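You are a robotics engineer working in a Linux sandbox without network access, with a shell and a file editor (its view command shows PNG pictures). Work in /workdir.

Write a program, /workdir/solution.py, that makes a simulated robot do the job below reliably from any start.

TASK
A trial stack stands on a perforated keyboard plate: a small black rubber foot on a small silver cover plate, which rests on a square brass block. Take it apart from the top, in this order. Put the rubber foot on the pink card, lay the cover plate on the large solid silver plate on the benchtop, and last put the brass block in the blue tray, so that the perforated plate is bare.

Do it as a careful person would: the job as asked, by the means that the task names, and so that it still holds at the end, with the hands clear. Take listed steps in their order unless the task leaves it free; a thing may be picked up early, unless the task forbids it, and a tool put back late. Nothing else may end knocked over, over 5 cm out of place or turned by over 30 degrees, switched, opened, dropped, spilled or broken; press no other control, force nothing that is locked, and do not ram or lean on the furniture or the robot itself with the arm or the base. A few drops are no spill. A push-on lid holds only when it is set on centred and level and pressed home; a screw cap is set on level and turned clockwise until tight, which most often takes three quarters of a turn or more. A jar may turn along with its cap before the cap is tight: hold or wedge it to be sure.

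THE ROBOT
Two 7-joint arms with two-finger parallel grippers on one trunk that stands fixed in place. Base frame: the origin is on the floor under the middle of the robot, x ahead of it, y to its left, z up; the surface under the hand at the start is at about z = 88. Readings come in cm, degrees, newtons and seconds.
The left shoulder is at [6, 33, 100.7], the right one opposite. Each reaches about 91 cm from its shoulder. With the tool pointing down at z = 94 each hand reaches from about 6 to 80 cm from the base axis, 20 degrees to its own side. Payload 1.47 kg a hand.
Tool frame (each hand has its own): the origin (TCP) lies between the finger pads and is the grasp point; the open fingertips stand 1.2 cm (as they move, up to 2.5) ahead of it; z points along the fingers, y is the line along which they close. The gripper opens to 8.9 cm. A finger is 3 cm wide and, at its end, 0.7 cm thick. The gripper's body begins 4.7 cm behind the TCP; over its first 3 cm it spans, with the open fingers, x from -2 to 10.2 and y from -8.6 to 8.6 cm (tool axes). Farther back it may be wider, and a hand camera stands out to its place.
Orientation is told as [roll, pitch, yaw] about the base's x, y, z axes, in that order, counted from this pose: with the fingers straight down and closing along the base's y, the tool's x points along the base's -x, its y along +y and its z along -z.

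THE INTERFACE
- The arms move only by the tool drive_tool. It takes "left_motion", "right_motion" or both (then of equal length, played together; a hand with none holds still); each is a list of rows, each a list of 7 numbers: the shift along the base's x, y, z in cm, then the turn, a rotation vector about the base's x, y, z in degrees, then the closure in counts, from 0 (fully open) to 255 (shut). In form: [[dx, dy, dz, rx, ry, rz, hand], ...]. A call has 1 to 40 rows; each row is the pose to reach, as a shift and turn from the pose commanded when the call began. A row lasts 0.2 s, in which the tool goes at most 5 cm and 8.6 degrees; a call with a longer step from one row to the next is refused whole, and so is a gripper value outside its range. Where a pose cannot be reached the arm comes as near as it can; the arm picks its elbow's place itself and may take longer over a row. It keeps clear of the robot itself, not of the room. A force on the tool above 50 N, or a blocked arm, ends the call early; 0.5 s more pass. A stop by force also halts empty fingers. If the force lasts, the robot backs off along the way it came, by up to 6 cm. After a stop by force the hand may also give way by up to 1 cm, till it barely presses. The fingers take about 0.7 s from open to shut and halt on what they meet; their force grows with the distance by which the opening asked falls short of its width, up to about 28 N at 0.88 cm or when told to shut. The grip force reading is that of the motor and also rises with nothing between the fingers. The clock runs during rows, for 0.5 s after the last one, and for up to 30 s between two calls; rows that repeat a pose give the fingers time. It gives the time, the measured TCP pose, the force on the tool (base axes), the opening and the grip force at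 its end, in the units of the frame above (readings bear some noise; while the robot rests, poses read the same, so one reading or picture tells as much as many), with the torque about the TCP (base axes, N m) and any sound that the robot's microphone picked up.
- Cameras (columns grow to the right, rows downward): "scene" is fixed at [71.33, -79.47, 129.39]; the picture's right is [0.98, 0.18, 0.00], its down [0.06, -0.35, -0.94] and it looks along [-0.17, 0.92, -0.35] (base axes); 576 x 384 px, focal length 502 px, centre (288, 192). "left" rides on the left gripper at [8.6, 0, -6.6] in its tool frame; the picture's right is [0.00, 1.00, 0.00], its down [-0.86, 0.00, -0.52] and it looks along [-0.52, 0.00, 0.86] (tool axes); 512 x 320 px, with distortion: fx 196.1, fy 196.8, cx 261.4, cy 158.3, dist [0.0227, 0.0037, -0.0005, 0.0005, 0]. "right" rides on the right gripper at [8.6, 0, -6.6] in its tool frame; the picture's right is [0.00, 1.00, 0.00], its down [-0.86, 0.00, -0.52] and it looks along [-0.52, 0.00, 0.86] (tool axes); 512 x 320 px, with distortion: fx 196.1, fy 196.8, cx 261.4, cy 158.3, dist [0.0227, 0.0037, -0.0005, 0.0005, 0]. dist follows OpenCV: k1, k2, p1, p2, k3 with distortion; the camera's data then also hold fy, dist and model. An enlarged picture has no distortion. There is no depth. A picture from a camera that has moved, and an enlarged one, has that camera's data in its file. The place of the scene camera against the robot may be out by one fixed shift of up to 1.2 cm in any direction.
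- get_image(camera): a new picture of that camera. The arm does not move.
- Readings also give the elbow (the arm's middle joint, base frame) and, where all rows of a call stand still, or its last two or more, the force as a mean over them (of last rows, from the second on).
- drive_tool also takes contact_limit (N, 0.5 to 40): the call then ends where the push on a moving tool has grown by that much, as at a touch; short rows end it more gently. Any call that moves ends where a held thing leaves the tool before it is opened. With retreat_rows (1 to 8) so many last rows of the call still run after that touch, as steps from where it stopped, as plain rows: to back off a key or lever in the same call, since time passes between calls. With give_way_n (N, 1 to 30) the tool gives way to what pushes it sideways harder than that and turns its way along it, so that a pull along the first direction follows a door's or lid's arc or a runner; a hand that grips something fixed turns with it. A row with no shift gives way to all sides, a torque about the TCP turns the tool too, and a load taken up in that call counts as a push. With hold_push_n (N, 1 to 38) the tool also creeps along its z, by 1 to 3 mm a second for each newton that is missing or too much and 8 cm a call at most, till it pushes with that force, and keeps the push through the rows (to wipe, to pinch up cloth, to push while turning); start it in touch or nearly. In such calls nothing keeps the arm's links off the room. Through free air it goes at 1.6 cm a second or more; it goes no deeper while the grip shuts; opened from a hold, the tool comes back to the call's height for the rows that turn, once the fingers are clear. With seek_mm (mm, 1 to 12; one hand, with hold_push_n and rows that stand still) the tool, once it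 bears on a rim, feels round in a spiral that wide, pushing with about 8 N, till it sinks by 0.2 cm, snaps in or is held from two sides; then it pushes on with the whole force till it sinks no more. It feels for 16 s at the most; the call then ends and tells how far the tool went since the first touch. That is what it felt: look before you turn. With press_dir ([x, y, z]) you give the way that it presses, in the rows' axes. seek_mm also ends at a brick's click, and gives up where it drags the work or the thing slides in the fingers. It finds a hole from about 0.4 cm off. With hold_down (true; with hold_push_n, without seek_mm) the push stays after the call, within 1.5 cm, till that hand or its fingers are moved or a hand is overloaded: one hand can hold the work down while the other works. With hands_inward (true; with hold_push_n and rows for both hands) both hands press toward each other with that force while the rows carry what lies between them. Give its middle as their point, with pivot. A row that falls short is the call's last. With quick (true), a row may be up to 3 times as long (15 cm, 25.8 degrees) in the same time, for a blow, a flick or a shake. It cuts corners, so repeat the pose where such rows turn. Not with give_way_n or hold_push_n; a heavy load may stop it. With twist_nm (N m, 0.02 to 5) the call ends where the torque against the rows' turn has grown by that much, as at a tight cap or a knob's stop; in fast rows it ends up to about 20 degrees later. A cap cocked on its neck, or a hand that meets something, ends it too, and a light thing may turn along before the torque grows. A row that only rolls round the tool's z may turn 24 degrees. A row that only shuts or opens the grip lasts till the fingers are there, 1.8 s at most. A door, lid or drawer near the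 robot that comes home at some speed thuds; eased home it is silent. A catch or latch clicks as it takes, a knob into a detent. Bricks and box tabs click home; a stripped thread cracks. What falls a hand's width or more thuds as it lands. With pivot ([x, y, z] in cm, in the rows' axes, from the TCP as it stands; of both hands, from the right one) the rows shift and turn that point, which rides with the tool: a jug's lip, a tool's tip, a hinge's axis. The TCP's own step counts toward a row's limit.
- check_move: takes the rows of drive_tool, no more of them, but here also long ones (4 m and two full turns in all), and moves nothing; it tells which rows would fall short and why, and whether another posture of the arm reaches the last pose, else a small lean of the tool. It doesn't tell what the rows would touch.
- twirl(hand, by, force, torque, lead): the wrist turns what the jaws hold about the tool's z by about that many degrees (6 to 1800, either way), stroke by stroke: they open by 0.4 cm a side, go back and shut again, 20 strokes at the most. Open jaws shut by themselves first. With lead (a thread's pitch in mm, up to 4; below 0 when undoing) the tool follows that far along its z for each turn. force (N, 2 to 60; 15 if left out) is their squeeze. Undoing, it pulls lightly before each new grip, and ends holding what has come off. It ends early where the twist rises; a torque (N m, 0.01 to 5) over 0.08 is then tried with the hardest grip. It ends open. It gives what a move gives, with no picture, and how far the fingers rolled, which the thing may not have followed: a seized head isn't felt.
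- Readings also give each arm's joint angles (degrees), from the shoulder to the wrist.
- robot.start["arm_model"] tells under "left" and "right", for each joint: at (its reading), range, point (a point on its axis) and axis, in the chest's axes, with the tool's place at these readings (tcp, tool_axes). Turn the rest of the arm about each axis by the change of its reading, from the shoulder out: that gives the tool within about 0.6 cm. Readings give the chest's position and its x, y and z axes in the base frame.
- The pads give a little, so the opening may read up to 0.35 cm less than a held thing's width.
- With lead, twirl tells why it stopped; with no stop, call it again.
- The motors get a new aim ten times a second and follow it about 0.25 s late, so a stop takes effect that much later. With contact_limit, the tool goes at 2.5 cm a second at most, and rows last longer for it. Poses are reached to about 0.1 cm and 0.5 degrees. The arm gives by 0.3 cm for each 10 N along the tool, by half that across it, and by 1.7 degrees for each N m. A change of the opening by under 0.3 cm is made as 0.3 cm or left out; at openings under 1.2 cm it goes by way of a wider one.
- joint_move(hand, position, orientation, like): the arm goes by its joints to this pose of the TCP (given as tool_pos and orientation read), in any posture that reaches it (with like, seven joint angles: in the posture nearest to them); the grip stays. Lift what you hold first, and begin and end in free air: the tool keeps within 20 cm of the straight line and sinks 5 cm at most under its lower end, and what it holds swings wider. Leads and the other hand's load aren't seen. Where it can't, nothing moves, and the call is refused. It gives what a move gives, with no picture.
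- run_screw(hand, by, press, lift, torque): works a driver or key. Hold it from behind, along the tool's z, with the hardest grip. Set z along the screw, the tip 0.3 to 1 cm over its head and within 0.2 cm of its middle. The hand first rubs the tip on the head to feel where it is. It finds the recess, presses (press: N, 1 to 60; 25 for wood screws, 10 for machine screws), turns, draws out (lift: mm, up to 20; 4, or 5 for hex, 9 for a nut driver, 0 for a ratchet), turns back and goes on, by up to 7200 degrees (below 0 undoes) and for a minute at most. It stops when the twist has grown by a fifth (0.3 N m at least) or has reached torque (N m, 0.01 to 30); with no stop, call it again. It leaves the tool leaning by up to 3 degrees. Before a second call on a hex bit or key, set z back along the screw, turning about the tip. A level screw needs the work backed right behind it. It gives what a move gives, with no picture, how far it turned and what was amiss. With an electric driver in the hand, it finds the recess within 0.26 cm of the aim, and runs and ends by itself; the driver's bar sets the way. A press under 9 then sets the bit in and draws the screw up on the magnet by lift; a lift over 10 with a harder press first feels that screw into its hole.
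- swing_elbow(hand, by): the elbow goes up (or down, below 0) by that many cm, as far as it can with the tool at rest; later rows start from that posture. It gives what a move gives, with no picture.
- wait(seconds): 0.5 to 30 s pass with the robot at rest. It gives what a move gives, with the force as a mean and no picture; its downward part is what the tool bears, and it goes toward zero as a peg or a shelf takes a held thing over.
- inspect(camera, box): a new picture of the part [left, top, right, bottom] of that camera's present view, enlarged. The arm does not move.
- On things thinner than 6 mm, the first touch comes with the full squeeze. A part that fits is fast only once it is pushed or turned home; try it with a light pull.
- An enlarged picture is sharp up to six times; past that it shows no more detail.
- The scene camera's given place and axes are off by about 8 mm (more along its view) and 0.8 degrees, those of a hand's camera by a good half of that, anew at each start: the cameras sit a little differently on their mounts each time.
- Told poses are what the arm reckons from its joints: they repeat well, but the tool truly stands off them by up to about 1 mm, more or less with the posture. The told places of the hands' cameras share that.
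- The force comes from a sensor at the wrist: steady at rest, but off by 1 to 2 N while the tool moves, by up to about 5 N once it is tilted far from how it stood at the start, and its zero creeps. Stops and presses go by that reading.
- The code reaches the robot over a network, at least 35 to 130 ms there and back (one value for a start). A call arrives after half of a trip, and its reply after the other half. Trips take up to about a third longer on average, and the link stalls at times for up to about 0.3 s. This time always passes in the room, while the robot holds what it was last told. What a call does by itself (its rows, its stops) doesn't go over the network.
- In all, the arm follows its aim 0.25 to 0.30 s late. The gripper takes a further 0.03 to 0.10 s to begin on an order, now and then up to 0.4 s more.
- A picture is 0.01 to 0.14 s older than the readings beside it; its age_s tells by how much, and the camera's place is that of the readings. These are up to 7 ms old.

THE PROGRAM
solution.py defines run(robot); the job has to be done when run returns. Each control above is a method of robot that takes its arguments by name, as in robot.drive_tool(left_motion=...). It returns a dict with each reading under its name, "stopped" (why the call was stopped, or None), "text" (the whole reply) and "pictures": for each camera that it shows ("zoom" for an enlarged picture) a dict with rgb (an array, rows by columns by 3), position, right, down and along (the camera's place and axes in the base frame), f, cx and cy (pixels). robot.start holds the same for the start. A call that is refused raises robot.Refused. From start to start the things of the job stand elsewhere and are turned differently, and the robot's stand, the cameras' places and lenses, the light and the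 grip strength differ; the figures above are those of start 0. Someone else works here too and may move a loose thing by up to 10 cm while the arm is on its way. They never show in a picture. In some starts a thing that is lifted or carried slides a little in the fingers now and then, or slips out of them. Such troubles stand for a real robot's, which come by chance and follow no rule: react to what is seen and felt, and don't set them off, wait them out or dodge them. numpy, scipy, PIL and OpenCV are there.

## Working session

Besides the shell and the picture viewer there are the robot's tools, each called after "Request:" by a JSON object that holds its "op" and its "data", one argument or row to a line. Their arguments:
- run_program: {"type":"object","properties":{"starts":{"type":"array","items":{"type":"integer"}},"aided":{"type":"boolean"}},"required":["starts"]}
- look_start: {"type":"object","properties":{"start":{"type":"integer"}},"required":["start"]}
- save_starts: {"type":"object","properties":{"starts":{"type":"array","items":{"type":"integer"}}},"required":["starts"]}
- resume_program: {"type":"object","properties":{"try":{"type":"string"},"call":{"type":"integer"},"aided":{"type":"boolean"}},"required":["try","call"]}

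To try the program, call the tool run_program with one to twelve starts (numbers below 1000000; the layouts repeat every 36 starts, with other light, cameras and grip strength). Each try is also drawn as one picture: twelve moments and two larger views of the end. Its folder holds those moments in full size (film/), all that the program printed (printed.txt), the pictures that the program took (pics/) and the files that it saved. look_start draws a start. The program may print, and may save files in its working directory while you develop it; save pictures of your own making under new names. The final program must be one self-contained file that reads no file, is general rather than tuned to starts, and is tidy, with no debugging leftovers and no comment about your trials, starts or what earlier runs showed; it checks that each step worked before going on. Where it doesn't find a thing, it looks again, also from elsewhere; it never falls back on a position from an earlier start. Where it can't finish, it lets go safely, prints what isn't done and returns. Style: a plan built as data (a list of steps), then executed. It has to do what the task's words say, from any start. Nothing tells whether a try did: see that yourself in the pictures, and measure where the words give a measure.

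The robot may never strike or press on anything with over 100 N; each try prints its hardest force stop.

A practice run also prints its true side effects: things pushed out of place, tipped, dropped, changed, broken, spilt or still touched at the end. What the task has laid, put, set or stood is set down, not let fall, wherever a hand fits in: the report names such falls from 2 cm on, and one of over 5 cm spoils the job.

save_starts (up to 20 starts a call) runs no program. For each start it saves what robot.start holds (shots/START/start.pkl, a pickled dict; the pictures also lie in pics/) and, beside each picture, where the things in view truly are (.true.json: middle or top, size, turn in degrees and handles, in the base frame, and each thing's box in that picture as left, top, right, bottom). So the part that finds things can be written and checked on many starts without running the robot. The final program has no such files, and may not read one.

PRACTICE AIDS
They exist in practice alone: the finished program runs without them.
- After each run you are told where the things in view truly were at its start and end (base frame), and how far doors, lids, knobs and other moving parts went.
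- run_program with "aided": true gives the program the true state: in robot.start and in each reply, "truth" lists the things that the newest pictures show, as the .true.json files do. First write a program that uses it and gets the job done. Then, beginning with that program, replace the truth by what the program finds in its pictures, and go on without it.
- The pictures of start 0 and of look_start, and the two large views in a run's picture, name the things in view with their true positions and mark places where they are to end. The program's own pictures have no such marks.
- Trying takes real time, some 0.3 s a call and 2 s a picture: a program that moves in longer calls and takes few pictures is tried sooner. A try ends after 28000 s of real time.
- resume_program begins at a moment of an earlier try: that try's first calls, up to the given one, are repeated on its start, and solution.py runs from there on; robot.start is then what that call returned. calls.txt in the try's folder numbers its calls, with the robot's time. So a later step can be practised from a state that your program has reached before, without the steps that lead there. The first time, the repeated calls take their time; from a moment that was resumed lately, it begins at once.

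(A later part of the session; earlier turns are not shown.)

```bash
cd /workdir && cat parts/3_seeing.py
```

```text
# ---------------------------------------------------------------- seeing

def log_colours(rgb):
    """Per pixel: the log ratios of red and of blue to green, and the log brightness."""
    red, green, blue = np.moveaxis(np.log(cv2.GaussianBlur(np.float32(rgb), (0, 0), 0.7) + 6), -1, 0)
    return np.dstack([red - green, blue - green, (red + green + blue) / 3])


def camera_pose(picture, mount):
    """The told pose of a hand camera, corrected by the shift and turn of its mount."""
    axes = np.column_stack([picture["right"], picture["down"], picture["along"]])
    return Pose(picture["position"] + axes @ mount[:3], axes @ turn(mount[3:6]))


def pixel_rays(picture, pixels):
    lens = np.array([[picture["f"], 0, picture["cx"]], [0, picture["fy"], picture["cy"]], [0, 0, 1]])
    flat = cv2.undistortPoints(np.float64(pixels).reshape(-1, 1, 2), lens, np.float64(picture["dist"]))
    return np.column_stack([flat.reshape(-1, 2), np.ones(len(flat))])


def calibrate(shots, bench):
    """Match the wood's grain between the (hand, picture) shots.

    Gives each hand camera's mount error, the wood's colour in each, and the height of the bench.
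    """
    wood = {hand: np.median([np.median(log_colours(p["rgb"])[:200], axis=(0, 1)) for h, p in shots if h == hand], axis=0)
            for hand in HANDS}
    sift = cv2.SIFT_create(1500, contrastThreshold=0.01, enable_precise_upscale=True)
    features = []
    for hand, picture in shots:
        woody = np.linalg.norm(cv2.blur(log_colours(picture["rgb"]) - wood[hand], (7, 7))[..., :2], axis=-1) < 0.08
        keys, codes = sift.detectAndCompute(cv2.cvtColor(picture["rgb"], cv2.COLOR_RGB2GRAY), np.uint8(woody))
        if len(keys) > 1:
            features.append(((hand, picture), pixel_rays(picture, [k.pt for k in keys]), codes))

    def mounts(x):
        return dict(zip(HANDS, (x[:6], x[6:12])))

    def on_bench(shot, rays, x):
        camera = camera_pose(shot[1], mounts(x)[shot[0]])
        rays = rays @ camera.axes.T
        return (camera.place + rays * (x[12] - camera.place[2]) / rays[:, 2:])[:, :2]

    def mismatch(x):
        return np.concatenate([(on_bench(one, a, x) - on_bench(two, b, x)).ravel() for one, a, two, b in pairs])

    guess, pairs = np.r_[np.zeros(12), bench], []
    for (one, rays1, codes1), (two, rays2, codes2) in itertools.combinations(features, 2):
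        matches = [m for m, rival in cv2.BFMatcher().knnMatch(codes1, codes2, k=2) if m.distance < 0.8 * rival.distance]
        a, b = rays1[[m.queryIdx for m in matches]], rays2[[m.trainIdx for m in matches]]
        near = np.linalg.norm(on_bench(one, a, guess) - on_bench(two, b, guess), axis=1) < 4
        pairs.append((one, a[near], two, b[near]))
    if sum(len(pair[1]) for pair in pairs) < 80:
        raise Trouble("the hand cameras show too little of the bench to be calibrated")
    for scale in (0.5, 0.06):
        guess = least_squares(mismatch, guess, loss="cauchy", f_scale=scale).x
    return mounts(guess), wood, guess[12]


class View:
    """A calibrated picture. The solids in hidden (sets of corner points) block part of it."""

    def __init__(self, picture, mount, wood, hidden):
        self.picture = picture
        self.camera = camera_pose(picture, mount)
        self.colours = np.float32(log_colours(picture["rgb"]) - wood)
        self.clear = np.zeros(self.colours.shape[:2], np.float32)
        self.clear[3:-32, 3:-3] = 1
        for corners in hidden:
            cv2.fillConvexPoly(self.clear, cv2.convexHull(np.int32(self.pixels(corners))), 0)
        self.clear = cv2.erode(self.clear, np.ones((7, 7)))

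    def pixels(self, points):
        lens, local = self.picture, self.camera.to_own(points)
        flat = np.clip(local[..., :2] / np.maximum(local[..., 2:], 0.5), -3, 3)
        square = (flat ** 2).sum(-1, keepdims=True)
        flat = flat * (1 + lens["dist"][0] * square + lens["dist"][1] * square ** 2)
        return np.float32(flat * [lens["f"], lens["fy"]] + [lens["cx"], lens["cy"]])

    def sample(self, points):
        """The colours at a two-dimensional array of points, and which of them can be seen."""
        pixels = self.pixels(points)
        return (cv2.remap(self.colours, pixels, None, cv2.INTER_CUBIC, borderMode=cv2.BORDER_REPLICATE),
                cv2.remap(self.clear, pixels, None, cv2.INTER_NEAREST))

    def sharpness(self, points):
        """A weight that favours near and square-on views."""
        ray = self.camera.place - points
        return ray[..., 2] / np.linalg.norm(ray, axis=-1) ** 3


def likeness(shape, colours):
    """How much each colour is the shape's own, from 0 to 1."""
    if shape.colour is BLACK:
        off = np.maximum((colours[..., 2] + 1.3) / 0.75, np.linalg.norm(colours[..., :2] - SILVER[:2], axis=-1) / 0.3)
    else:
        off = np.linalg.norm(colours[..., :2] - shape.colour[:2], axis=-1) / shape.colour[2]
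    return np.float32(np.clip(2 - 1.5 * off, 0, 1))


CONTRAST = np.float32([2, 2, 1])


def evidence(views, shape, grid, pitch):
    """Maps over a level grid: the shape's colour (-1 to 1), edge direction (doubled angle), edge strength."""
    maps, weights = np.zeros(grid.shape[:2] + (4,), np.float32), np.full(grid.shape[:2], 1e-9, np.float32)
    for view in views:
        colours, seen = view.sample(grid)
        gx, gy = (cv2.Sobel(colours, -1, *d, scale=1 / (8 * pitch)) * CONTRAST for d in ((1, 0), (0, 1)))
        xx, yy, xy = (cv2.GaussianBlur(m.sum(-1), (0, 0), 1) for m in (gx * gx, gy * gy, gx * gy))
        energy = xx + yy + 0.03
        weight = np.float32(seen * view.sharpness(grid))
        layers = [2 * likeness(shape, colours) - 1, (xx - yy) / energy, 2 * xy / energy, (xx + yy) / energy]
        maps += np.dstack(layers) * weight[..., None]
        weights += weight
    return cv2.GaussianBlur(maps / weights[..., None], (0, 0), 1)[::2, ::2]


def template(shape, yaw, pitch):
    """Weights that, laid over the evidence maps, score the shape at that yaw from 0 to about 1."""
    half = int((shape.radius + 1.5) / pitch)
    line = np.arange(-half, half + 1) * pitch
    depth = shape.depth(np.dstack(np.meshgrid(line, line)) @ turn(yaw * UP)[:2, :2])
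    gy, gx = np.gradient(depth)
    doubled = 2 * np.arctan2(gy, gx)
    rim, inside, around = (m / m.sum() for m in (np.exp(-(depth / pitch) ** 2), depth > 0.2, np.abs(depth + 0.9) < 0.5))
    plain = (depth > 0.5) / (depth > 0.5).sum()
    if shape is COVER:
        layers = [0.15 * inside, rim * np.cos(doubled), rim * np.sin(doubled), -0.3 * plain]
    else:
        layers = [0.3 * (inside - around), 0.4 * rim * np.cos(doubled), 0.4 * rim * np.sin(doubled), 0 * plain]
    return np.float32(np.dstack(layers))


def candidates(views, shape, bench, centre, reach, tops=None):
    """The three likeliest level poses of a shape within reach of a centre, as (score, pose), best first."""
    tops = tops or shape.tops
    pitch = 0.2 if shape in (FOOT, COVER) else 0.35
    half = int((reach + shape.radius + 2) / pitch)
    line = np.arange(-2 * half, 2 * half + 1) * pitch / 2
    x, y = np.meshgrid(centre[0] + line, centre[1] + line)
    size = (fft.next_fast_len(2 * half + 1, True),) * 2
    spectra = np.array([fft.rfft2(evidence(views, shape, np.dstack([x, y, 0 * x + bench + top]), pitch / 2), size, (0, 1))
                        for top in tops])
    x, y = x[::2, ::2], y[::2, ::2]
    best, yaws = np.full((len(tops), *x.shape), -1.0), np.zeros((len(tops), *x.shape))
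    for yaw in np.arange(0, max(shape.symmetry, 1), np.degrees(2 * pitch / shape.radius)):
        weights = template(shape, yaw, pitch)
        scores = fft.irfft2((spectra * fft.rfft2(weights, size, (0, 1)).conj()).sum(-1), size)
        scores = np.roll(scores, len(weights) // 2, (1, 2))[:, :len(x), :len(x)]
        yaws[scores > best] = yaw
        best = np.maximum(best, scores)
    best[:, np.hypot(x - centre[0], y - centre[1]) > reach] = -1
    found = []
    for _ in range(3):
        level, row, column = index = np.unravel_index(best.argmax(), best.shape)
        place = np.array([x[row, column], y[row, column], bench + tops[level]])
        found.append((best[index], Pose(place, turn(yaws[index] * UP))))
        best[:, np.hypot(x - place[0], y - place[1]) < 1.5] = -1
    return found


def silhouette(view, shape, pose, span):
    """Look across the predicted silhouette for the true one.

    Gives, for the outline points in sight: the points (own axes), the camera's place, the
    normal of the plane through the camera and the edge found, and whether that edge is distinct.
    """
    own, normals = shape.points.copy(), shape.normals @ pose.axes.T
    facing = ((view.camera.place - pose.to_world(own)) * normals).sum(1) > 0
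    if shape.colour is not SILVER:
        own[facing, 2] = -shape.thickness
    points, tangents = pose.to_world(own), np.cross(pose.axes[:, 2], normals)
    steps = np.arange(-span - 0.12, span + 0.13, 0.03)
    lines = points[:, None] + steps[:, None] * normals[:, None]
    samples = [view.sample(lines + along * tangents[:, None]) for along in (-0.1, 0, 0.1)]
    colours, seen = np.mean([s[0] for s in samples], axis=0), samples[1][1].min(1) > 0
    slope = gaussian_filter1d(colours, 1.0, axis=1, order=1) / 0.03
    if shape.colour is BLACK:
        strength = slope[..., 2]
    elif shape.colour is SILVER:
        strength = np.linalg.norm(slope * CONTRAST, axis=-1)
    else:
        strength = -2 * slope[..., :2] @ shape.colour[:2] / np.linalg.norm(shape.colour[:2])
    pick = (np.sqrt(np.maximum(strength, 0)) * np.exp(-0.5 * (steps / (1.5 * span)) ** 2))[:, 4:-4].argmax(1) + 4
    planes = np.cross(points + steps[pick, None] * normals - view.camera.place, tangents)
    planes /= np.linalg.norm(planes, axis=1, keepdims=True)
    distinct = strength[np.arange(len(pick)), pick] > (0.5 if shape.colour in (BLACK, BRASS) else 0.2)
    return own[seen], np.tile(view.camera.place, (seen.sum(), 1)), planes[seen], distinct[seen]


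def refine(views, shape, start, tops):
    """Fit a pose to the silhouettes. Gives the pose and the share of the outline that it explains.

    The unknowns are a shift, a turn, and a margin by which blur and shade swell the silhouette.
    """
    fixed, tilt = 1e6, 0.5 if shape is COVER else 1e6
    stiffness = np.array([0.01, 0.01, 0.01 if len(tops) > 1 else fixed, tilt, tilt, 0.01 if shape.symmetry else fixed, 1])
    x, pose = np.zeros(7), start
    for span in (0.7, 0.7, 0.45, 0.3, 0.3):
        edges = [silhouette(view, shape, pose, span) for view in views]
        own, eyes, planes, distinct = map(np.concatenate, zip(*edges))
        for _ in range(4):
            points = pose.to_world(own)
            misses = ((points - eyes) * planes).sum(1) + x[6]
            slopes = np.column_stack([planes, np.cross(points - pose.place, planes), np.ones(len(own))])
            weighted = slopes.T * (distinct / (1 + (4 * misses / span) ** 2))
            x -= np.linalg.solve(weighted @ slopes + np.diag(stiffness), weighted @ misses + stiffness * x)
            pose = Pose(start.place + x[:3], turn(np.degrees(x[3:6])) @ start.axes)
    hits = distinct & (np.abs(misses) < 0.12)
    return pose, hits.sum() / max(len(hits), 0.4 * len(shape.points))


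def find(views, shape, bench, centre, reach, tops=None):
    """The best pose of a shape within reach of a centre, or None where nothing fits well enough."""
    best, least = None, shape.certainty
    for score, start in candidates(views, shape, bench, centre, reach, tops):
        pose, explained = refine(views, shape, start, tops or shape.tops)
        if score + explained > least and -0.7 < pose.place[2] - bench - shape.thickness < 3:
            best, least = pose, score + explained
    return best


def foot_taper(zoom, mount, top):
    """By how much the foot's radius grows from its lower to its upper rim, in an enlarged slanting view.

    The foot is a cone, widest at its base: the result is negative where it stands the right way up.
    None where the picture shows no such cone.
    """
    camera, centre = camera_pose(zoom, mount), np.array([zoom["cx"], zoom["cy"]])
    x, y, distance = camera.to_own(top - FOOT.thickness / 2 * UP)
    spokes = np.array(disc(1, 4))[:, None] * np.arange(0.4, 1.7, 0.01)[:, None]
    spokes = np.float32(centre + zoom["f"] / distance * (spokes + [x, y]))
    red = cv2.GaussianBlur(np.float32(zoom["rgb"][..., 0]), (0, 0), 1.5)
    levels = np.log(cv2.remap(red, spokes, None, cv2.INTER_LINEAR, borderMode=cv2.BORDER_REPLICATE) + 30)
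    edge = spokes[np.arange(len(spokes)), gaussian_filter1d(levels, 1.5, axis=1, order=1).argmax(1)]
    rays = np.column_stack([(edge - centre) / zoom["f"], np.ones(len(edge))]) @ camera.axes.T
    shares = np.linspace(0, 1, 21)[:, None]
    heights = top[2] - FOOT.thickness + shares * FOOT_FLANK
    points = camera.place[:2] + rays[:, :2] * ((heights - camera.place[2]) / rays[:, 2])[..., None]
    fit = least_squares(lambda x: (np.linalg.norm(points - x[:2], axis=-1) - x[2] - shares * x[3]).min(0),
                        [*top[:2], FOOT.radius, 0], loss="cauchy", f_scale=0.02)
    return fit.x[3] if (np.abs(fit.fun) < 0.04).mean() > 0.8 else None
```

```bash
cd /workdir && cat parts/4_arm.py parts/5_grasp.py
```

```text
# ---------------------------------------------------------------- the arms

FULL_OPENING = 8.88
CAMERA_IN_TOOL = np.array([8.6, 0.0, -6.6])
CAMERA_SLANT = 31
FINGERS_DOWN = np.diag([1.0, -1.0, -1.0])
TOLD_ZERO = np.diag([-1.0, 1.0, -1.0])


def tool_axes(heading, lean, roll=0.0):
    """Fingers down with the camera toward heading; they lean toward the camera's side and roll across it."""
    return Rotation.from_euler("ZYX", [heading, -lean, roll], degrees=True).as_matrix() @ FINGERS_DOWN


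def tool_angles(axes):
    return Rotation.from_matrix(axes @ FINGERS_DOWN).as_euler("ZYX", degrees=True) * [1, -1, 1]


def between(start, end, pace, swing=5.5):
    """Tool poses after start and up to end, at most pace and swing apart. The wrist never turns by the back."""
    first, last = tool_angles(start.axes), tool_angles(end.axes)
    count = 1 + int(max(np.linalg.norm(end.place - start.place) / pace, np.linalg.norm(last - first) / swing))
    places, angles = np.linspace(start.place, end.place, count + 1)[1:], np.linspace(first, last, count + 1)[1:]
    return [Pose(place, tool_axes(*angle)) for place, angle in zip(places, angles)]


def fingertip_lead(gap):
    """How far the fingertips stand ahead of the TCP: they swing on a linkage."""
    return np.sqrt(5.5 ** 2 - (gap / 2 - 0.89) ** 2) - 2.95


def finger_corners(gap, side):
    """The corners of one finger with its linkage, in tool axes."""
    tip = fingertip_lead(gap) + 0.1
    return np.array([[x, side * (gap / 2 + out), z] for x in (-1.7, 1.7)
                     for out, z in ((-0.1, tip), (1.0, tip), (1.8, -2.0), (2.6, -4.7), (-0.4, -4.7))])


class Arm:
    def __init__(self, robot, hand):
        self.robot, self.hand, self.reading = robot, hand, robot.start
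        self.side = 1 if hand == "left" else -1
        self.model = robot.start["arm_model"][hand]
        self.chest = np.array(robot.start["chest position"], float)
        self.shoulder = self.chest + [6, 33 * self.side, 0]
        self.opening = FULL_OPENING

    @property
    def pose(self):
        told = Rotation.from_euler("xyz", self.reading[self.hand + "_orientation"], degrees=True)
        return Pose(np.array(self.reading[self.hand + "_tool_pos"], float), told.as_matrix() @ TOLD_ZERO)

    @property
    def gap(self):
        return self.reading[self.hand + "_finger_gap"]

    def bearing(self, place):
        away = place - self.shoulder
        return np.degrees(np.arctan2(away[..., 1], away[..., 0]))

    def reaches(self, pose):
        """Whether the wrist stays within the arm's span, off the trunk and inside its roll range."""
        along = pose.axes[:, 2]
        wrist = pose.place - 24.7 * along - self.shoulder
        ahead = wrist @ along
        span = np.hypot(ahead, np.linalg.norm(wrist - ahead[..., None] * along, axis=-1) - 7.6)
        twist = np.degrees(np.arctan2(pose.axes[1, 0], pose.axes[0, 0])) - self.bearing(pose.place)
        return (span < 63.6) & (wrist[..., 0] > 11) & (np.abs(twist) < 140)

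    def forward(self, joints):
        """The tool's pose at these joint angles."""
        shift, axes = np.zeros(3), np.eye(3)
        for at, point, axis, angle in zip(self.model["at"], self.model["point"], self.model["axis"], joints):
            swing = turn(np.array(axis) / np.linalg.norm(axis) * (angle - at))
            shift, axes = axes @ (point - swing @ point) + shift, axes @ swing
        return Pose(axes @ self.model["tcp"] + shift + self.chest, axes @ np.array(self.model["tool_axes"]).T)

    def unfold(self):
        """Change to the posture with the elbow up and the camera on the far side of the hand."""
        goal = Pose(np.array([36.0, 46 * self.side, 116]), tool_axes(15 * self.side, 10))

        def mismatch(joints):
            pose = self.forward(joints)
            off = Rotation.from_matrix(pose.axes @ goal.axes.T).as_rotvec()
            return np.r_[pose.place - goal.place, 30 * off, 0.01 * joints[2]]

        self.reading = self.robot.joint_move(
            hand=self.hand, position=goal.place.tolist(),
            orientation=Rotation.from_matrix(goal.axes @ TOLD_ZERO).as_euler("xyz", degrees=True).tolist(),
            like=least_squares(mismatch, [0, 10, 0, 100, 0, 60, 0]).x.tolist())
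        if np.linalg.norm(self.pose.place - goal.place) > 3:
            raise Trouble(f"the {self.hand} arm did not reach its working posture")

    def drive(self, rows, **options):
        closure = round(255 * (1 - self.opening / FULL_OPENING))
        rows = [[*map(float, row), closure] for row in rows]
        self.reading = self.robot.drive_tool(**{self.hand + "_motion": rows + rows[-1:]}, **options)
        return not self.reading["stopped"]

    def follow(self, path, **options):
        """Go through a list of poses. False where the move was stopped on the way."""
        for first in range(0, len(path), 30):
            start = self.pose
            rows = [np.r_[p.place - start.place, Rotation.from_matrix(p.axes @ start.axes.T).as_rotvec(degrees=True)]
                    for p in path[first:first + 30]]
            if not self.drive(rows, **options):
                return False
        return True

    def move(self, goal, pace=4.5, **options):
        return self.follow(between(self.pose, goal, pace), **options)

    def lower(self, goal):
        """Go gently to a pose, or only until the hand or its load touches something."""
        return self.move(goal, pace=0.22, contact_limit=2)

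    def rise(self, height):
        return self.move(self.pose.raised(height), pace=1.0)

    def set_opening(self, opening):
        self.opening = opening
        self.drive([np.zeros(6)])

    def park(self):
        self.opening = FULL_OPENING
        self.move(Pose(np.array([34.0, 50 * self.side, 114]), tool_axes(25 * self.side, 10)))

    def picture(self):
        return self.robot.get_image(camera=self.hand)["pictures"][self.hand]

    def close_up(self, pixel):
        box = np.int32(np.r_[pixel - [42, 26], pixel + [43, 27]]).tolist()
        return self.robot.inspect(camera=self.hand, box=box)["pictures"]["zoom"]

    def viewpoint(self, target, distance, heading, lean, aside=0.0, above=0.0):
        """The tool pose that shows a target so many degrees above the middle of the picture."""
        axes = tool_axes(heading, lean)
        ray = tool_axes(heading, lean - CAMERA_SLANT + above)[:, 2]
        return Pose(target - distance * ray + aside * axes[:, 1] - axes @ CAMERA_IN_TOOL, axes)

    def stereo_poses(self, target, distance):
        """Two poses side by side that show a target from as nearly above as the arm can."""
        for lean in (33, 40, 26, 47, 19, 54, 12, 61, 5):
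            poses = [self.viewpoint(target, distance, 0.6 * self.bearing(target), lean, aside * distance, above=8)
                     for aside in (-0.27, 0.27)]
            if all(self.reaches(pose) for pose in poses):
                return sorted(poses, key=lambda pose: np.linalg.norm(pose.place - self.pose.place))
        return []


# ---------------------------------------------------------------- choosing grasps

HOVER = 4.0
FLOOR = 0.3
CLEARANCE = 0.9


@dataclass
class Grasp:
    arm: Arm
    grip: Grip
    opening: float
    hold: Pose          # of the closed tool, in the thing's own axes

    def tool_at(self, thing):
        return Pose(thing.to_world(self.hold.place), thing.axes @ self.hold.axes)

    def thing_at(self, tool):
        axes = tool.axes @ self.hold.axes.T
        return Pose(tool.place - axes @ self.hold.place, axes)

    def note(self, thing):
        """Record how the thing, at this pose, really sits in the hand."""
        self.hold = Pose(thing.to_own(self.arm.pose.place), thing.axes.T @ self.arm.pose.axes)


def surface_heights(points, poses, bench):
    """The height of the known things, or of the bench, under each point."""
    heights = np.full(points.shape[:-1], bench)
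    for shape, pose in poses.items():
        own = pose.to_own(points * [1, 1, 0] + pose.place[2] * UP) * [1, 1, 0]
        depth, top = shape.depth(own), pose.to_world(own)[..., 2]
        if shape.wall:
            top = np.where(depth > shape.wall + 0.2, bench + FLOOR, top)
        heights = np.maximum(heights, np.where(depth > -0.2, top, bench))
    return heights


def resting_height(step, goal):
    """Of the thing's top face once it lies on or in its goal."""
    return goal.place[2] - (step.goal.thickness - FLOOR if step.goal.wall else 0) + step.thing.thickness


def skimming(path, shape, grasp, others, bench, lowest):
    """A tool path with the load kept just clear of what lies below, so that a slip is a short fall."""
    width = grasp.grip.width
    tips = [(x, y, fingertip_lead(width)) for x in (-1.5, 0, 1.5) for y in (-width / 2 - 0.7, width / 2 + 0.7)]
    load = np.vstack([tips, grasp.hold.to_own(shape.points - shape.thickness * UP)])
    points = np.array([tool.to_world(load) for tool in path])
    floors = np.maximum(surface_heights(points, others, bench) + CLEARANCE, lowest)
    heights = maximum_filter1d((floors - points[..., 2]).max(1) + [tool.place[2] for tool in path], 3)
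    return [tool.raised(height - tool.place[2]) for tool, height in zip(path, heights)]


def is_placed(step, thing, goal):
    inside = step.goal.depth(goal.to_own(thing.to_world(step.thing.points))).min() > step.goal.wall - 0.35
    level = thing.axes[2, 2] > np.cos(np.radians(6))
    return inside and level and abs(thing.place[2] - resting_height(step, goal)) < 0.8


def holding_pose(grip, spot, heading, lean, roll, headroom):
    """The closed tool in the thing's axes, with the patch where the pads bear centred on spot."""
    axes, slant = tool_axes(heading, lean, roll), np.radians(max(lean, 0.1))
    sunk = max(min(grip.depth, headroom) - grip.level, 0.25)
    patch = min(sunk / np.tan(slant), 3 / np.cos(slant) - sunk * np.tan(slant)) - sunk * np.tan(slant)
    corner = np.r_[spot, 0] - max(patch / 2, 0.3) * tool_axes(heading, 0)[:, 0]
    hold = Pose(corner - axes @ [-1.5, 0, fingertip_lead(grip.width)], axes)
    return hold.raised(-grip.depth - abs(axes[2, 1]) * grip.width / 2)


def finger_room(grasp, thing, thickness, others, bench):
    """How much higher than planned the fingers must stay, and how unevenly the two are supported."""
    grip = grasp.grip
    tip, half = fingertip_lead(grip.width), grasp.opening / 2
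    section = [(grip.width / 2 + 0.1, tip), (half, tip), (half + 0.7, tip), (half + 1.1, tip - 1.5)]
    fingers = np.array([[(x, side * y, z) for x in np.linspace(-1.5, 1.5, 7) for y, z in section] for side in (-1, 1)])
    points = grasp.tool_at(thing).to_world(fingers)
    heights = surface_heights(points, others, bench)
    supports = np.maximum(heights, thing.place[2] - thickness - 0.5).mean(1)
    return max(0.0, (heights - points[..., 2]).max()), abs(supports[0] - supports[1])


def release_options(step, thing, goal):
    """Level poses of the thing wholly on or in its goal, as (axes, places, costs) for each turn."""
    line = np.arange(-9, 9.1, 0.75) if step.goal is PLATE else np.zeros(1)
    offsets = np.array([(x, y, 0) for x in line for y in line])
    places = goal.to_world(offsets) * [1, 1, 0] + resting_height(step, goal) * UP
    yaw = np.degrees(np.arctan2(thing.axes[1, 0], thing.axes[0, 0]))
    options = []
    for swing in range(-120, 121, 10):
        axes = turn((yaw + swing) * UP)
        margins = step.goal.depth(goal.to_own(places[:, None] + step.thing.points @ axes.T)).min(1)
        costs = 0.02 * abs(swing) + 0.5 * np.linalg.norm(offsets, axis=1) + 4 * np.maximum(0, 1.8 - margins)
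        options.append((axes, places[margins > 0.5], costs[margins > 0.5]))
    return options


def choose_release(grasp, carried, options):
    """The cost and the thing's pose of the best release that the arm can carry it to, or None."""
    arm, choices = grasp.arm, []
    for axes, places, costs in options:
        tools = grasp.tool_at(Pose(places, axes))
        usable = arm.reaches(tools) & arm.reaches(tools.raised(HOVER))
        if usable.any():
            best = np.where(usable, costs, np.inf).argmin()
            choices.append((costs[best], Pose(places[best], axes)))
    for cost, release in sorted(choices, key=lambda choice: choice[0]):
        over = release.raised(carried.place[2] - release.place[2])
        if all(arm.reaches(pose) for pose in between(grasp.tool_at(carried), grasp.tool_at(over), 8, 25)):
            return cost, release
    return None


def choose_grasp(step, arms, busy, poses, bench, failed):
    """The cheapest grasp that clears the things around and can be carried to the goal, or None."""
    shape, thing = step.thing, poses[step.thing]
    others = {other: pose for other, pose in poses.items() if other is not shape}
    carried = thing.raised(step.headroom)
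    options, rated = release_options(step, thing, poses[step.goal]), []
    for grip in step.grips:
        for spot, heading, lean, roll in itertools.product(grip.spots, grip.headings, range(0, 43, 3), range(-9, 10, 3)):
            hold = holding_pose(grip, spot, heading, lean, roll, thing.place[2] - bench)
            effort = grip.penalty + 0.2 * lean + 0.3 * max(0, lean - 18) + abs(roll) * (0.3 + 0.15 * grip.width)
            effort += 3 * np.linalg.norm(np.subtract(spot, grip.spots[0]))
            for arm, opening in itertools.product(arms, grip.openings):
                crossing = max(0, -arm.side * poses[step.goal].place[1] - 5) + max(0, -arm.side * thing.place[1] - 5)
                cost = effort + 4 * (opening != grip.openings[0]) + 0.15 * crossing + 0.5 * (arm is not busy)
                rated.append((cost, Grasp(arm, grip, opening, hold)))
    best, least = None, np.inf
    for cost, grasp in sorted(rated, key=lambda item: item[0]):
        if cost >= least:
            break
        tool = grasp.tool_at(thing)
        if not (grasp.arm.reaches(tool) and grasp.arm.reaches(tool.raised(HOVER))):
            continue
        lift, uneven = finger_room(grasp, thing, shape.thickness, others, bench)
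        cost += 15 * lift + 8 * uneven + 0.01 * abs(tool_angles(tool.axes)[0] - grasp.arm.bearing(tool.place))
        cost += 8 * sum(abs(axis @ tool.axes[:, 1]) > 0.9 for axis in failed)
        release = choose_release(grasp, carried, options) if cost < least else None
        if release and cost + release[0] < least:
            best, least = grasp, cost + release[0]
    return best
```

```bash
cd /workdir && cat parts/6_job.py
```

```text
# ---------------------------------------------------------------- doing the job

class Job:
    def __init__(self, robot):
        self.arms = [Arm(robot, hand) for hand in HANDS]
        self.busy = None
        self.bench = 88.0
        self.mounts, self.wood = {}, {}
        self.poses = {}         # things as last measured
        self.last_seen = {}     # where to look first

    def use(self, arm):
        """Only one arm is over the bench at a time."""
        if self.busy not in (None, arm):
            self.busy.park()
        self.busy = arm

    def arms_for(self, place):
        """Both arms, the one in use first unless the place is far over on the other side."""
        return sorted(self.arms, key=lambda arm: -arm.side * place[1] - 40 * (arm is self.busy))

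    def view(self, arm, load=()):
        hidden = [arm.pose.to_world(finger_corners(arm.gap, side)) for side in (-1, 1)]
        return View(arm.picture(), self.mounts[arm.hand], self.wood[arm.hand], hidden + list(load))

    def prepare(self):
        """Calibrate the hand cameras, and get a first idea of the bench from the same pictures."""
        shots = []
        for arm in self.arms:
            arm.unfold()
        for arm in self.arms:
            self.use(arm)
            spot = np.array([52, 20 * arm.side, self.bench])
            poses = [arm.viewpoint(spot, 26, *angles) for angles in ((70, 10), (0, -5), (-70, 10), (0, 50))]
            for pose in poses + [arm.viewpoint(np.array([64, 8 * arm.side, self.bench]), 42, 0, CAMERA_SLANT)]:
                if not arm.move(pose):
                    raise Trouble(f"the {arm.hand} arm was stopped on its way over the bench")
                shots.append((arm.hand, arm.picture(), [arm.pose.to_world(finger_corners(arm.gap, s)) for s in (-1, 1)]))
        self.mounts, self.wood, self.bench = calibrate([shot[:2] for shot in shots], self.bench)
        views = [View(picture, self.mounts[hand], self.wood[hand], hidden) for hand, picture, hidden in shots]
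        for shape, using in ((CARD, views), (TRAY, views), (PLATE, views), (COVER, views[4::5])):
            self.measure(shape, using, WORK_MIDDLE, WORK_REACH)
        if COVER in self.poses:
            self.last_seen[FOOT] = self.last_seen[BLOCK] = self.poses[COVER].place

    def measure(self, shape, views, centre, reach):
        pose = find(views, shape, self.bench, centre, reach)
        if pose is None:
            self.poses.pop(shape, None)
            return False
        self.poses[shape], self.last_seen[shape] = pose, pose.place
        return True

    def look(self, target, distance):
        """Two views of a place, by the arm in use if it can get there."""
        for arm in self.arms_for(target):
            poses = arm.stereo_poses(target, distance)
            if poses:
                self.use(arm)
                arm.opening = FULL_OPENING
                return [self.view(arm) for pose in poses if arm.move(pose)]
        return []

    def places_to_try(self, shape):
        """Where it was last seen, then whatever resembles it from higher up, near by and all over."""
        areas = [([np.r_[spot, self.bench] for spot in SURVEY_SPOTS], WORK_MIDDLE, WORK_REACH)]
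        if shape in self.last_seen:
            last = self.last_seen[shape]
            yield last
            areas.insert(0, ([last], last, 25))
        for spots, centre, reach in areas:
            views = [view for spot in spots for view in self.look(spot, 34)]
            for _, pose in candidates(views, shape, self.bench, centre, reach):
                yield pose.place

    def locate(self, shape):
        """Measure a thing from close by, and with it the things that it touches or nearly does."""
        for place in self.places_to_try(shape):
            for _ in range(2):
                views = self.look(place, 19 + 0.5 * shape.radius)
                if not views or not self.measure(shape, views, place, 14):
                    break
                found = self.poses[shape].place
                if np.linalg.norm(found[:2] - place[:2]) < 5:
                    for other, pose in list(self.poses.items()):
                        if other is not shape and other.depth(pose.to_own(found)) > -3.9:
                            self.measure(other, views, pose.place, 12)
                    return
                place = found
        if shape not in self.poses:
            raise Trouble(f"the {shape.name} was not found")

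    def has_arrived(self, step):
        self.poses.pop(step.thing, None)
        self.locate(step.thing)
        if step.goal not in self.poses:
            self.locate(step.goal)
        return is_placed(step, self.poses[step.thing], self.poses[step.goal])

    def pick(self, shape, grasp):
        """Come down over a thing and close on it. Where that fails, the hand is left open and clear."""
        arm, grip, thing = grasp.arm, grasp.grip, self.poses[shape]
        self.use(arm)
        arm.opening = grasp.opening
        if not arm.move(grasp.tool_at(thing).raised(HOVER), pace=3):
            return False
        now = find([self.view(arm)], shape, self.bench, thing.place, 12, tops=(thing.place[2] - self.bench,))
        if now is not None:
            shift = (now.place - thing.place) * [1, 1, 0]
            if np.linalg.norm(shift) > 0.8:
                self.last_seen[shape] = now.place
                return False
            thing = Pose(thing.place + shift, thing.axes)

        others = {other: pose for other, pose in self.poses.items() if other is not shape}
        lift = finger_room(grasp, thing, shape.thickness, others, self.bench)[0]
        tool = grasp.tool_at(thing)
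        swing = (fingertip_lead(grip.width) - fingertip_lead(grasp.opening)) * tool.axes[:, 2]
        probe = Pose(tool.place + swing, tool.axes)
        arm.move(probe.raised(HOVER - 1))
        arm.lower(probe.raised(max(0, lift - 0.35)))
        short = arm.pose.place[2] - probe.place[2]
        if short < grip.depth - 0.1:
            arm.move(Pose(arm.pose.place - swing, tool.axes), pace=0.3)
            arm.set_opening(grip.closed)
            if grip.gaps[0] < arm.gap < grip.gaps[1]:
                grasp.note(thing)
                return True
            arm.set_opening(grasp.opening)
        arm.rise(HOVER)
        return False

    def goal_moved(self, step, grasp):
        """Look at the goal past the carried thing, swinging the wrist round where it doesn't show."""
        arm, before, views = grasp.arm, self.poses[step.goal], []
        carried = grasp.thing_at(arm.pose)
        outline = np.array([(*point, z) for point in step.thing.outline for z in (0.2, -step.thing.thickness - 0.2)])
        for swing in (0, 50, -50):
            thing = Pose(carried.place, turn(swing * UP) @ carried.axes)
            if swing and not (arm.reaches(grasp.tool_at(thing)) and arm.move(grasp.tool_at(thing))):
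                continue
            views.append(self.view(arm, [thing.to_world(outline * [1.1, 1.1, 1])]))
            if self.measure(step.goal, views, before.place, 13):
                after = self.poses[step.goal]
                drift = step.goal.depth(before.to_own(after.to_world(step.goal.points)))
                return swing != 0 or np.abs(drift).max() > 0.8
        return False

    def has_slid(self, shape, grasp):
        """Look at the held thing, and note how it hangs if it has slid or swung between the pads."""
        tool, views = grasp.arm.pose, [self.view(grasp.arm)]
        before = grasp.thing_at(tool)
        pivot = before.to_world(np.r_[grasp.grip.spots[0], 0])
        swings = [turn(angle * tool.axes[:, 1]) for angle in range(-48, 49, 8)]
        starts = [Pose(pivot + swing @ (before.place - pivot), swing @ before.axes) for swing in swings]
        now, explained = max((refine(views, shape, start, shape.tops) for start in starts), key=lambda fit: fit[1])
        if explained < 0.75 or np.abs(now.to_world(shape.points) - before.to_world(shape.points)).max() < 0.8:
            return False
        grasp.note(now)
        return True

    def carry(self, step, grasp, lowest):
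        """Lift the held thing and take it over its goal. True where the way has to be planned afresh."""
        arm, carried = grasp.arm, grasp.thing_at(grasp.arm.pose)
        choice = choose_release(grasp, carried, release_options(step, carried, self.poses[step.goal]))
        if choice is None:
            return False
        path = [arm.pose] + between(arm.pose, grasp.tool_at(choice[1]), 1.2)
        lifted, *path = skimming(path, step.thing, grasp, self.poses, self.bench, lowest)
        rows = 5 if step.watched else len(path)
        for leg in [between(arm.pose, lifted, 0.7)] + [path[i:i + rows] for i in range(0, len(path), rows)]:
            if not arm.follow(leg) or arm.gap < grasp.grip.gaps[0]:
                return False
            if step.watched and self.has_slid(step.thing, grasp):
                return True
        return self.goal_moved(step, grasp)

    def deliver(self, step, grasp):
        """Carry the held thing as far as it goes and set it down by touch; leave the hand open and clear."""
        arm, shape = grasp.arm, step.thing
        base = self.poses.pop(shape).to_world(shape.points - shape.thickness * UP)
        lowest = self.bench + step.headroom
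        if base[:, 2].min() > surface_heights(base, self.poses, self.bench).max() + 0.6:
            lowest = max(lowest, base[:, 2].min() + CLEARANCE)      # it lies on something of unknown extent
        for _ in range(5):
            if not self.carry(step, grasp, lowest):
                break
        place = grasp.thing_at(arm.pose).place
        self.last_seen[shape] = np.r_[place[:2], self.bench + 1]
        if arm.gap > grasp.grip.gaps[0]:
            arm.lower(arm.pose.raised(self.bench + shape.thickness - 0.6 - place[2]))
            arm.set_opening(min(arm.gap + 1.3, FULL_OPENING))
        arm.rise(HOVER)

    def foot_is_upside_down(self):
        """Judge the foot on its card from a slant, and from other sides where that is unclear."""
        top = np.r_[self.poses[FOOT].place[:2], self.bench + FOOT.thickness]
        for arm in self.arms_for(top):
            poses = [arm.viewpoint(top, 19, arm.bearing(top) + arm.side * off, lean, above=-25)
                     for lean in (5, 15, 25) for off in (0, 50, -50)]
            for pose in [pose for pose in poses if arm.reaches(pose)][:3]:
                self.use(arm)
                if arm.move(pose):
                    taper = foot_taper(arm.close_up(self.view(arm).pixels(top)), self.mounts[arm.hand], top)
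                    if taper is not None and abs(taper) > 0.02:
                        return taper > 0
        return False

    def turn_foot_over(self):
        """Pinch the foot lightly from a slant, stand it on its rim, and roll it on until it drops upright."""
        pivot = np.r_[self.poses[FOOT].place[:2], self.bench + FOOT.thickness - 0.1]
        pad_corner = np.array([-0.9, 0, fingertip_lead(FOOT_BY_SIDES.width) - 0.35])
        for arm, off in itertools.product(self.arms_for(pivot), (45, 20, 70, -45)):
            heading = arm.bearing(pivot) - arm.side * off
            slanting, upright = (Pose(pivot - axes @ pad_corner, axes) for axes in (tool_axes(heading, 58), tool_axes(heading, 0)))
            if arm.reaches(slanting) and arm.reaches(upright.raised(HOVER)):
                break
        else:
            raise Trouble("the rubber foot lies upside down where no arm can turn it")
        self.use(arm)
        arm.opening = FOOT_BY_SIDES.openings[0]
        if arm.move(slanting.raised(HOVER + 1), pace=3) and arm.move(slanting.raised(1.5)):
            arm.lower(slanting)
            arm.set_opening(FOOT_BY_SIDES.closed)
            if arm.gap > FOOT_BY_SIDES.gaps[0] and arm.rise(1.2) and arm.move(upright.raised(1.2)):
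                arm.lower(upright)
                arm.drive([np.r_[way * upright.axes[:, 0], 0, 0, 0] for way in np.linspace(0, 1.7, 20)], hold_push_n=5)
            arm.set_opening(FOOT_BY_SIDES.openings[0])
        arm.rise(HOVER)

    def do(self, step):
        failed = []
        for attempt in range(ATTEMPTS + 1):
            arrived = self.has_arrived(step)
            upside_down = arrived and step.thing is FOOT and self.foot_is_upside_down()
            if arrived and not upside_down:
                return
            if attempt == ATTEMPTS:
                raise Trouble(f"the {step.thing.name} did not come to rest properly on the {step.goal.name}")
            if upside_down and step.goal.depth(self.poses[step.goal].to_own(self.poses[FOOT].place)) > 2.8:
                self.turn_foot_over()
                continue
            grasp = choose_grasp(step, self.arms, self.busy, self.poses, self.bench, failed)
            if grasp is None:
                raise Trouble(f"no arm can take the {step.thing.name} to the {step.goal.name}")
            closing = grasp.tool_at(self.poses[step.thing]).axes[:, 1]
            if self.pick(step.thing, grasp):
                self.deliver(step, grasp)
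                failed = []
            else:
                failed.append(closing)

    def clear_away(self):
        """Set down whatever is still held, and take the hand away from the bench."""
        arm = self.busy
        if arm is None:
            return
        if arm.gap > arm.opening + 0.15:
            arm.lower(arm.pose.raised(self.bench + 1.5 - arm.pose.place[2]))
            arm.set_opening(min(arm.gap + 1.3, FULL_OPENING))
        arm.rise(max(0, self.bench + 12 - arm.pose.place[2]))
        arm.park()


WORK_MIDDLE, WORK_REACH = np.array([58.0, -5.0]), 48
SURVEY_SPOTS = [(72, 12), (42, 12), (42, -24), (72, -18)]


def run(robot):
    job, left = Job(robot), list(PLAN)
    try:
        job.prepare()
        for step in PLAN:
            job.do(step)
            left.remove(step)
        for step in PLAN[:-1]:
            left = [step]
            job.do(step)
        print("Done: the stack is taken apart and each piece is in its place.")
    except (Trouble, robot.Refused) as reason:
        print(f"Stopped: {reason}.")
        for step in left:
            print(f"Not done: {step.thing.name} to the {step.goal.name}.")
    try:
        job.clear_away()
    except robot.Refused as reason:
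        print(f"The hand could not be taken clear: {reason}")
```

```bash
cd /workdir && cat dev/hooks.py; echo ------; cat dev/x_inv.py; echo ------; cat dev/x_roll2.py; ls runs | tail -20
```

```text
# ======== development only
import pickle as _pk, time as _tm
_OUT, _LOG = [], []
DEV = {}
def _say(*a): _OUT.append(' '.join(map(str, a)))
def _ps(p): return f"{p.place.round(2)} yaw {np.degrees(np.arctan2(p.axes[1,0],p.axes[0,0])):.1f} tilt {np.degrees(np.arccos(min(1,abs(p.axes[2,2])))):.1f}" if p is not None else None
_drive = Arm.drive
def _d(s, rows, **k):
    r = _drive(s, rows, **k); h = s.hand; x = s.reading
    _say('   ', h[0], x['t'], len(rows), x[h+'_tool_pos'], tool_angles(s.pose.axes).round(1), 'F', x[h+'_force'], 'gap', s.gap, x[h+'_gripper_force'], 'T' if k else '', (x['stopped'] or '')[:90])
    return r
Arm.drive = _d
_move = Arm.move
def _m(s, goal, *a, **k):
    r = _move(s, goal, *a, **k)
    if r and np.linalg.norm(goal.place - s.pose.place) > .45: _say('   !!! SHORT', goal.place.round(2), s.reading['text'][-300:].replace('\n', '|'))
    return r
Arm.move = _m
_refine, _cand, _find = refine, candidates, find
def find(views, shape, bench, centre, reach, tops=None):
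    global refine, candidates
    q = []; sc = []
    def refine(*a):
        r = _refine(*a); q.append(round(float(r[1]), 2)); return r
    def candidates(*a):
        r = _cand(*a); sc.extend(round(float(x[0]), 2) for x in r); return r
    r = _find(views, shape, bench, centre, reach, tops)
    refine, candidates = _refine, _cand
    _say('  FIND', shape.name, len(views), _ps(r), sc, q)
    _LOG.append(dict(shape=shape.name, views=[(v.picture, v.args) for v in views], bench=bench, centre=centre, reach=reach, tops=tops, pose=r and (r.place, r.axes)))
    return r
_vi = View.__init__
def _v(s, picture, *a): _vi(s, picture, *a); s.args = a
View.__init__ = _v
_cg = choose_grasp
def choose_grasp(step, *a):
    t = _tm.time(); g = _cg(step, *a)
    _say(' GRASP', step.thing.name, g and (g.arm.hand, g.grip.width, g.opening, g.hold.place.round(2), tool_angles(g.tool_at(a[2][step.thing]).axes).round(1)), round(_tm.time() - t, 1))
    return g
_ip = is_placed
def is_placed(step, *a):
    r = _ip(step, *a); _say(' PLACED?', step.thing.name, r); return r
_hs = Job.has_slid
def _h(s, shape, grasp):
    b = grasp.thing_at(grasp.arm.pose); r = _hs(s, shape, grasp)
    if r: _say(' SLID', _ps(b), '->', _ps(grasp.thing_at(grasp.arm.pose)))
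    return r
Job.has_slid = _h
_ft = foot_taper
def foot_taper(*a):
    r = _ft(*a); _say(' TAPER', r); _LOG.append(dict(shape='taper', args=a, views=[], result=r)); return r
_tf = Job.turn_foot_over
def _t(s): _say(' TURN'); _tf(s)
Job.turn_foot_over = _t
_run = run
def run(robot):
    np.set_printoptions(suppress=True)
    try:
        if 'setup' in DEV: DEV['setup'](robot)
        _run(robot)
    finally:
        open('log.txt', 'w').write('\n'.join(_OUT) + '\n'); _pk.dump(_LOG, open('log.pkl', 'wb'))
        print('grasps', sum(l.startswith(' GRASP') for l in _OUT), 'short', sum('SHORT' in l for l in _OUT), 'lost', sum('left the' in l for l in _OUT), 'slid', sum(l.startswith(' SLID') for l in _OUT), 'turns', sum(l.startswith(' TURN') for l in _OUT), 'none', sum('FIND' in l and 'None' in l for l in _OUT))
------

# dev: invert the foot on the card several times and let the program's own routine right it
def _run(robot):
    job = Job(robot); job.prepare(); step = PLAN[0]; job.do(step)
    def truth(a):
        return [t for t in robot.get_image(camera=a.hand)['truth'] if t['name'] == 'rubber foot' and 'centre' in t][0]
    for k in range(3):
        a = job.busy; c = job.poses[FOOT].place
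        h = a.bearing(c) - a.side * 25
        def tool(lean):
            axes = tool_axes(h, lean); pose = Pose(np.r_[c[:2], 88.25] - axes @ (-1.25, 0, 2.3), axes)
            return pose.raised(max(0, 87.9 - min(pose.to_world(np.array([x, 0, 2.55]))[2] for x in (-1.5, 1.5))))
        a.opening = 3.0; a.move(tool(60).raised(5)); a.move(tool(60).raised(1.5)); a.lower(tool(60)); a.set_opening(0)
        a.rise(1.5); a.move(tool(-20).raised(1.5)); a.lower(tool(-20)); a.set_opening(3.2); a.rise(4)
        t0 = truth(a)['tilt']; n = len(_OUT); _say(' INVERTED', t0)
        try: job.do(step)
        except Trouble as e: print('trouble', e); break
        print(t0, '->', truth(job.busy)['tilt'], 'turns', sum(l.startswith(' TURN') for l in _OUT[n:]), 'grasps', sum(l.startswith(' GRASP') for l in _OUT[n:]), [l[7:13] for l in _OUT[n:] if l.startswith(' TAPER')], job.poses[CARD].place.round(1))
------

import pickle
def run(robot):
    np.set_printoptions(suppress=True, precision=2)
    arms = [Arm(robot, h) for h in HANDS]
    for a in arms: a.unfold()
    out = []
    def truth(name):
        for cam in ('left', 'scene', 'right'):
            T = [t for t in robot.get_image(camera=cam)['truth'] if t['name'] == name and 'centre' in t]
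            if T: return T[0]
    a = arms[0]
    c = np.array(truth('rubber foot')['centre']); card = np.array(truth('index card')['centre'])
    ax = tool_axes(-90, 12); tool = Pose(np.r_[c[:2], 89.85] - .5 * tool_axes(-90, 0)[:, 0] - ax @ [-1.5, 0, 2.55], ax)
    a.opening = 3; a.move(tool.raised(5)); a.move(tool.raised(1.5)); a.lower(tool); a.set_opening(0); a.rise(1.5)
    a.move(Pose(a.pose.place + (card - c) * [1, 1, 0], ax), 2); a.lower(a.pose.raised(-4)); a.set_opening(3.2); a.rise(4)
    def tools(point, heading, spot):
        def tool(lean, shift=0):
            axes = tool_axes(heading, lean); pose = Pose(point + shift - axes @ spot, axes)
            low = min(pose.to_world(np.array([x, 0, 2.55]))[2] for x in (-1.5, 1.5))
            return pose.raised(max(0, 87.9 - low))
        return tool
    def take(tool, l0, shut):
        a.opening = 3.0
        a.move(tool(l0).raised(5)); a.move(tool(l0).raised(1.5)); a.lower(tool(l0)); a.set_opening(shut)
    def invert(c):
        tool = tools(np.r_[c[:2], 88.25], -50, (-1.25, 0, 2.3))
        take(tool, 60, 0); a.rise(1.5); a.move(tool(-20).raised(1.5)); a.lower(tool(-20)); a.set_opening(3.2); a.rise(4)
    rng = np.random.default_rng(int(robot.start['pictures']['scene']['rgb'].sum()))
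    def roll(c, mode, l0, l1, shut, push, spot):
        point = np.r_[c[:2] + rng.normal(0, .1, 2), 88.7]; tool = tools(point, -50, spot); f = tool_axes(-50, 0)[:, 0]
        take(tool, l0, shut)
        g0, f1 = a.gap, a.reading['left_gripper_force']
        a.rise(1.5); a.move(tool(l1).raised(1.5)); T = [truth("rubber foot")["tilt"]]
        a.lower(tool(l1)); p = a.pose; Z = [p.to_world(np.array(spot))[2]]
        if mode == 'pos':
            a.follow([Pose(p.place + x * f - (z + push) * UP, p.axes) for x, z in zip(np.linspace(.1, 1.4, 12), np.linspace(.05, .5, 12))])
        elif mode == 'force':
            a.drive([np.r_[x * f, 0, 0, 0] for x in np.linspace(0, 1.6, 20)], hold_push_n=push)
        else:
            a.drive([np.r_[x * f, 0, 0, 0] for x in np.linspace(0, .5, 10)], hold_push_n=push)
            T.append(truth("rubber foot")["tilt"]); q = a.pose.to_world(np.array(spot)); Z.append(q[2])
            tool = tools(q, -50, spot)
            a.follow([tool(l) for l in np.linspace(l1, 50, 14)[1:]])
            T.append(truth("rubber foot")["tilt"]); a.rise(.7); a.move(tool(0).raised(.7)); a.lower(tool(0).raised(-.5))
        T.append(truth("rubber foot")["tilt"]); F2 = a.reading['left_force']; Z.append(a.pose.to_world(np.array(spot))[2])
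        a.set_opening(3.2); a.rise(4); t = truth("rubber foot")
        out.append(f"{mode} {l0} {l1} shut {shut} push {push}: gap {g0} grip {f1} z {np.array(Z)} tilt {T} -> {t['tilt']} F {F2} at {t['centre'][:2]} card {truth('index card')['centre'][:2]}")
        return t
    try:
        t = truth('rubber foot'); f = tool_axes(-50, 0)[:, 0]
        for where, *v in VARIANTS:
            c = np.array(t['centre']); home = card + ([-9, 0, 0] if where == 'bench' else 0)
            if np.linalg.norm(c - home) > 2.2:
                ax = tool_axes(0, 0); tool = Pose(np.r_[c[:2], 90.5], ax)
                a.opening = 3; a.move(tool.raised(4)); a.move(tool.raised(1.5)); a.lower(tool); a.set_opening(0); a.rise(1)
                a.move(Pose(a.pose.place + (home - c) * [1, 1, 0] - 1.5 * f, ax), 2); a.lower(a.pose.raised(-1.2)); a.set_opening(3.2); a.rise(4); t = truth('rubber foot')
            for _ in range(2):
                if t['tilt'] < 150: invert(np.array(t['centre'])); t = truth('rubber foot')
            out.append(f"{where} from tilt {t['tilt']}")
            t = roll(np.array(t['centre']), *v)
    finally:
        open('log.txt', 'w').write('\n'.join(out) + '\n')
A = (-1.0, 0, 2.05)
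VARIANTS = [(w, m, 58, -2, s, p, A) for w in ('card', 'bench') for m, s, p in (('pos', 1.6, .1), ('force', 1.6, 5), ('ratchet', 1.6, 6), ('force', 0, 12))]
016_start5
016_start7
016_start8
016_start9
017_start16
017_start17
017_start18
017_start19
017_start20
017_start21
017_start22
017_start23
017_start24
017_start9
018_start0
019_start13
019_start2
019_start20
019_start4
019_start5
```

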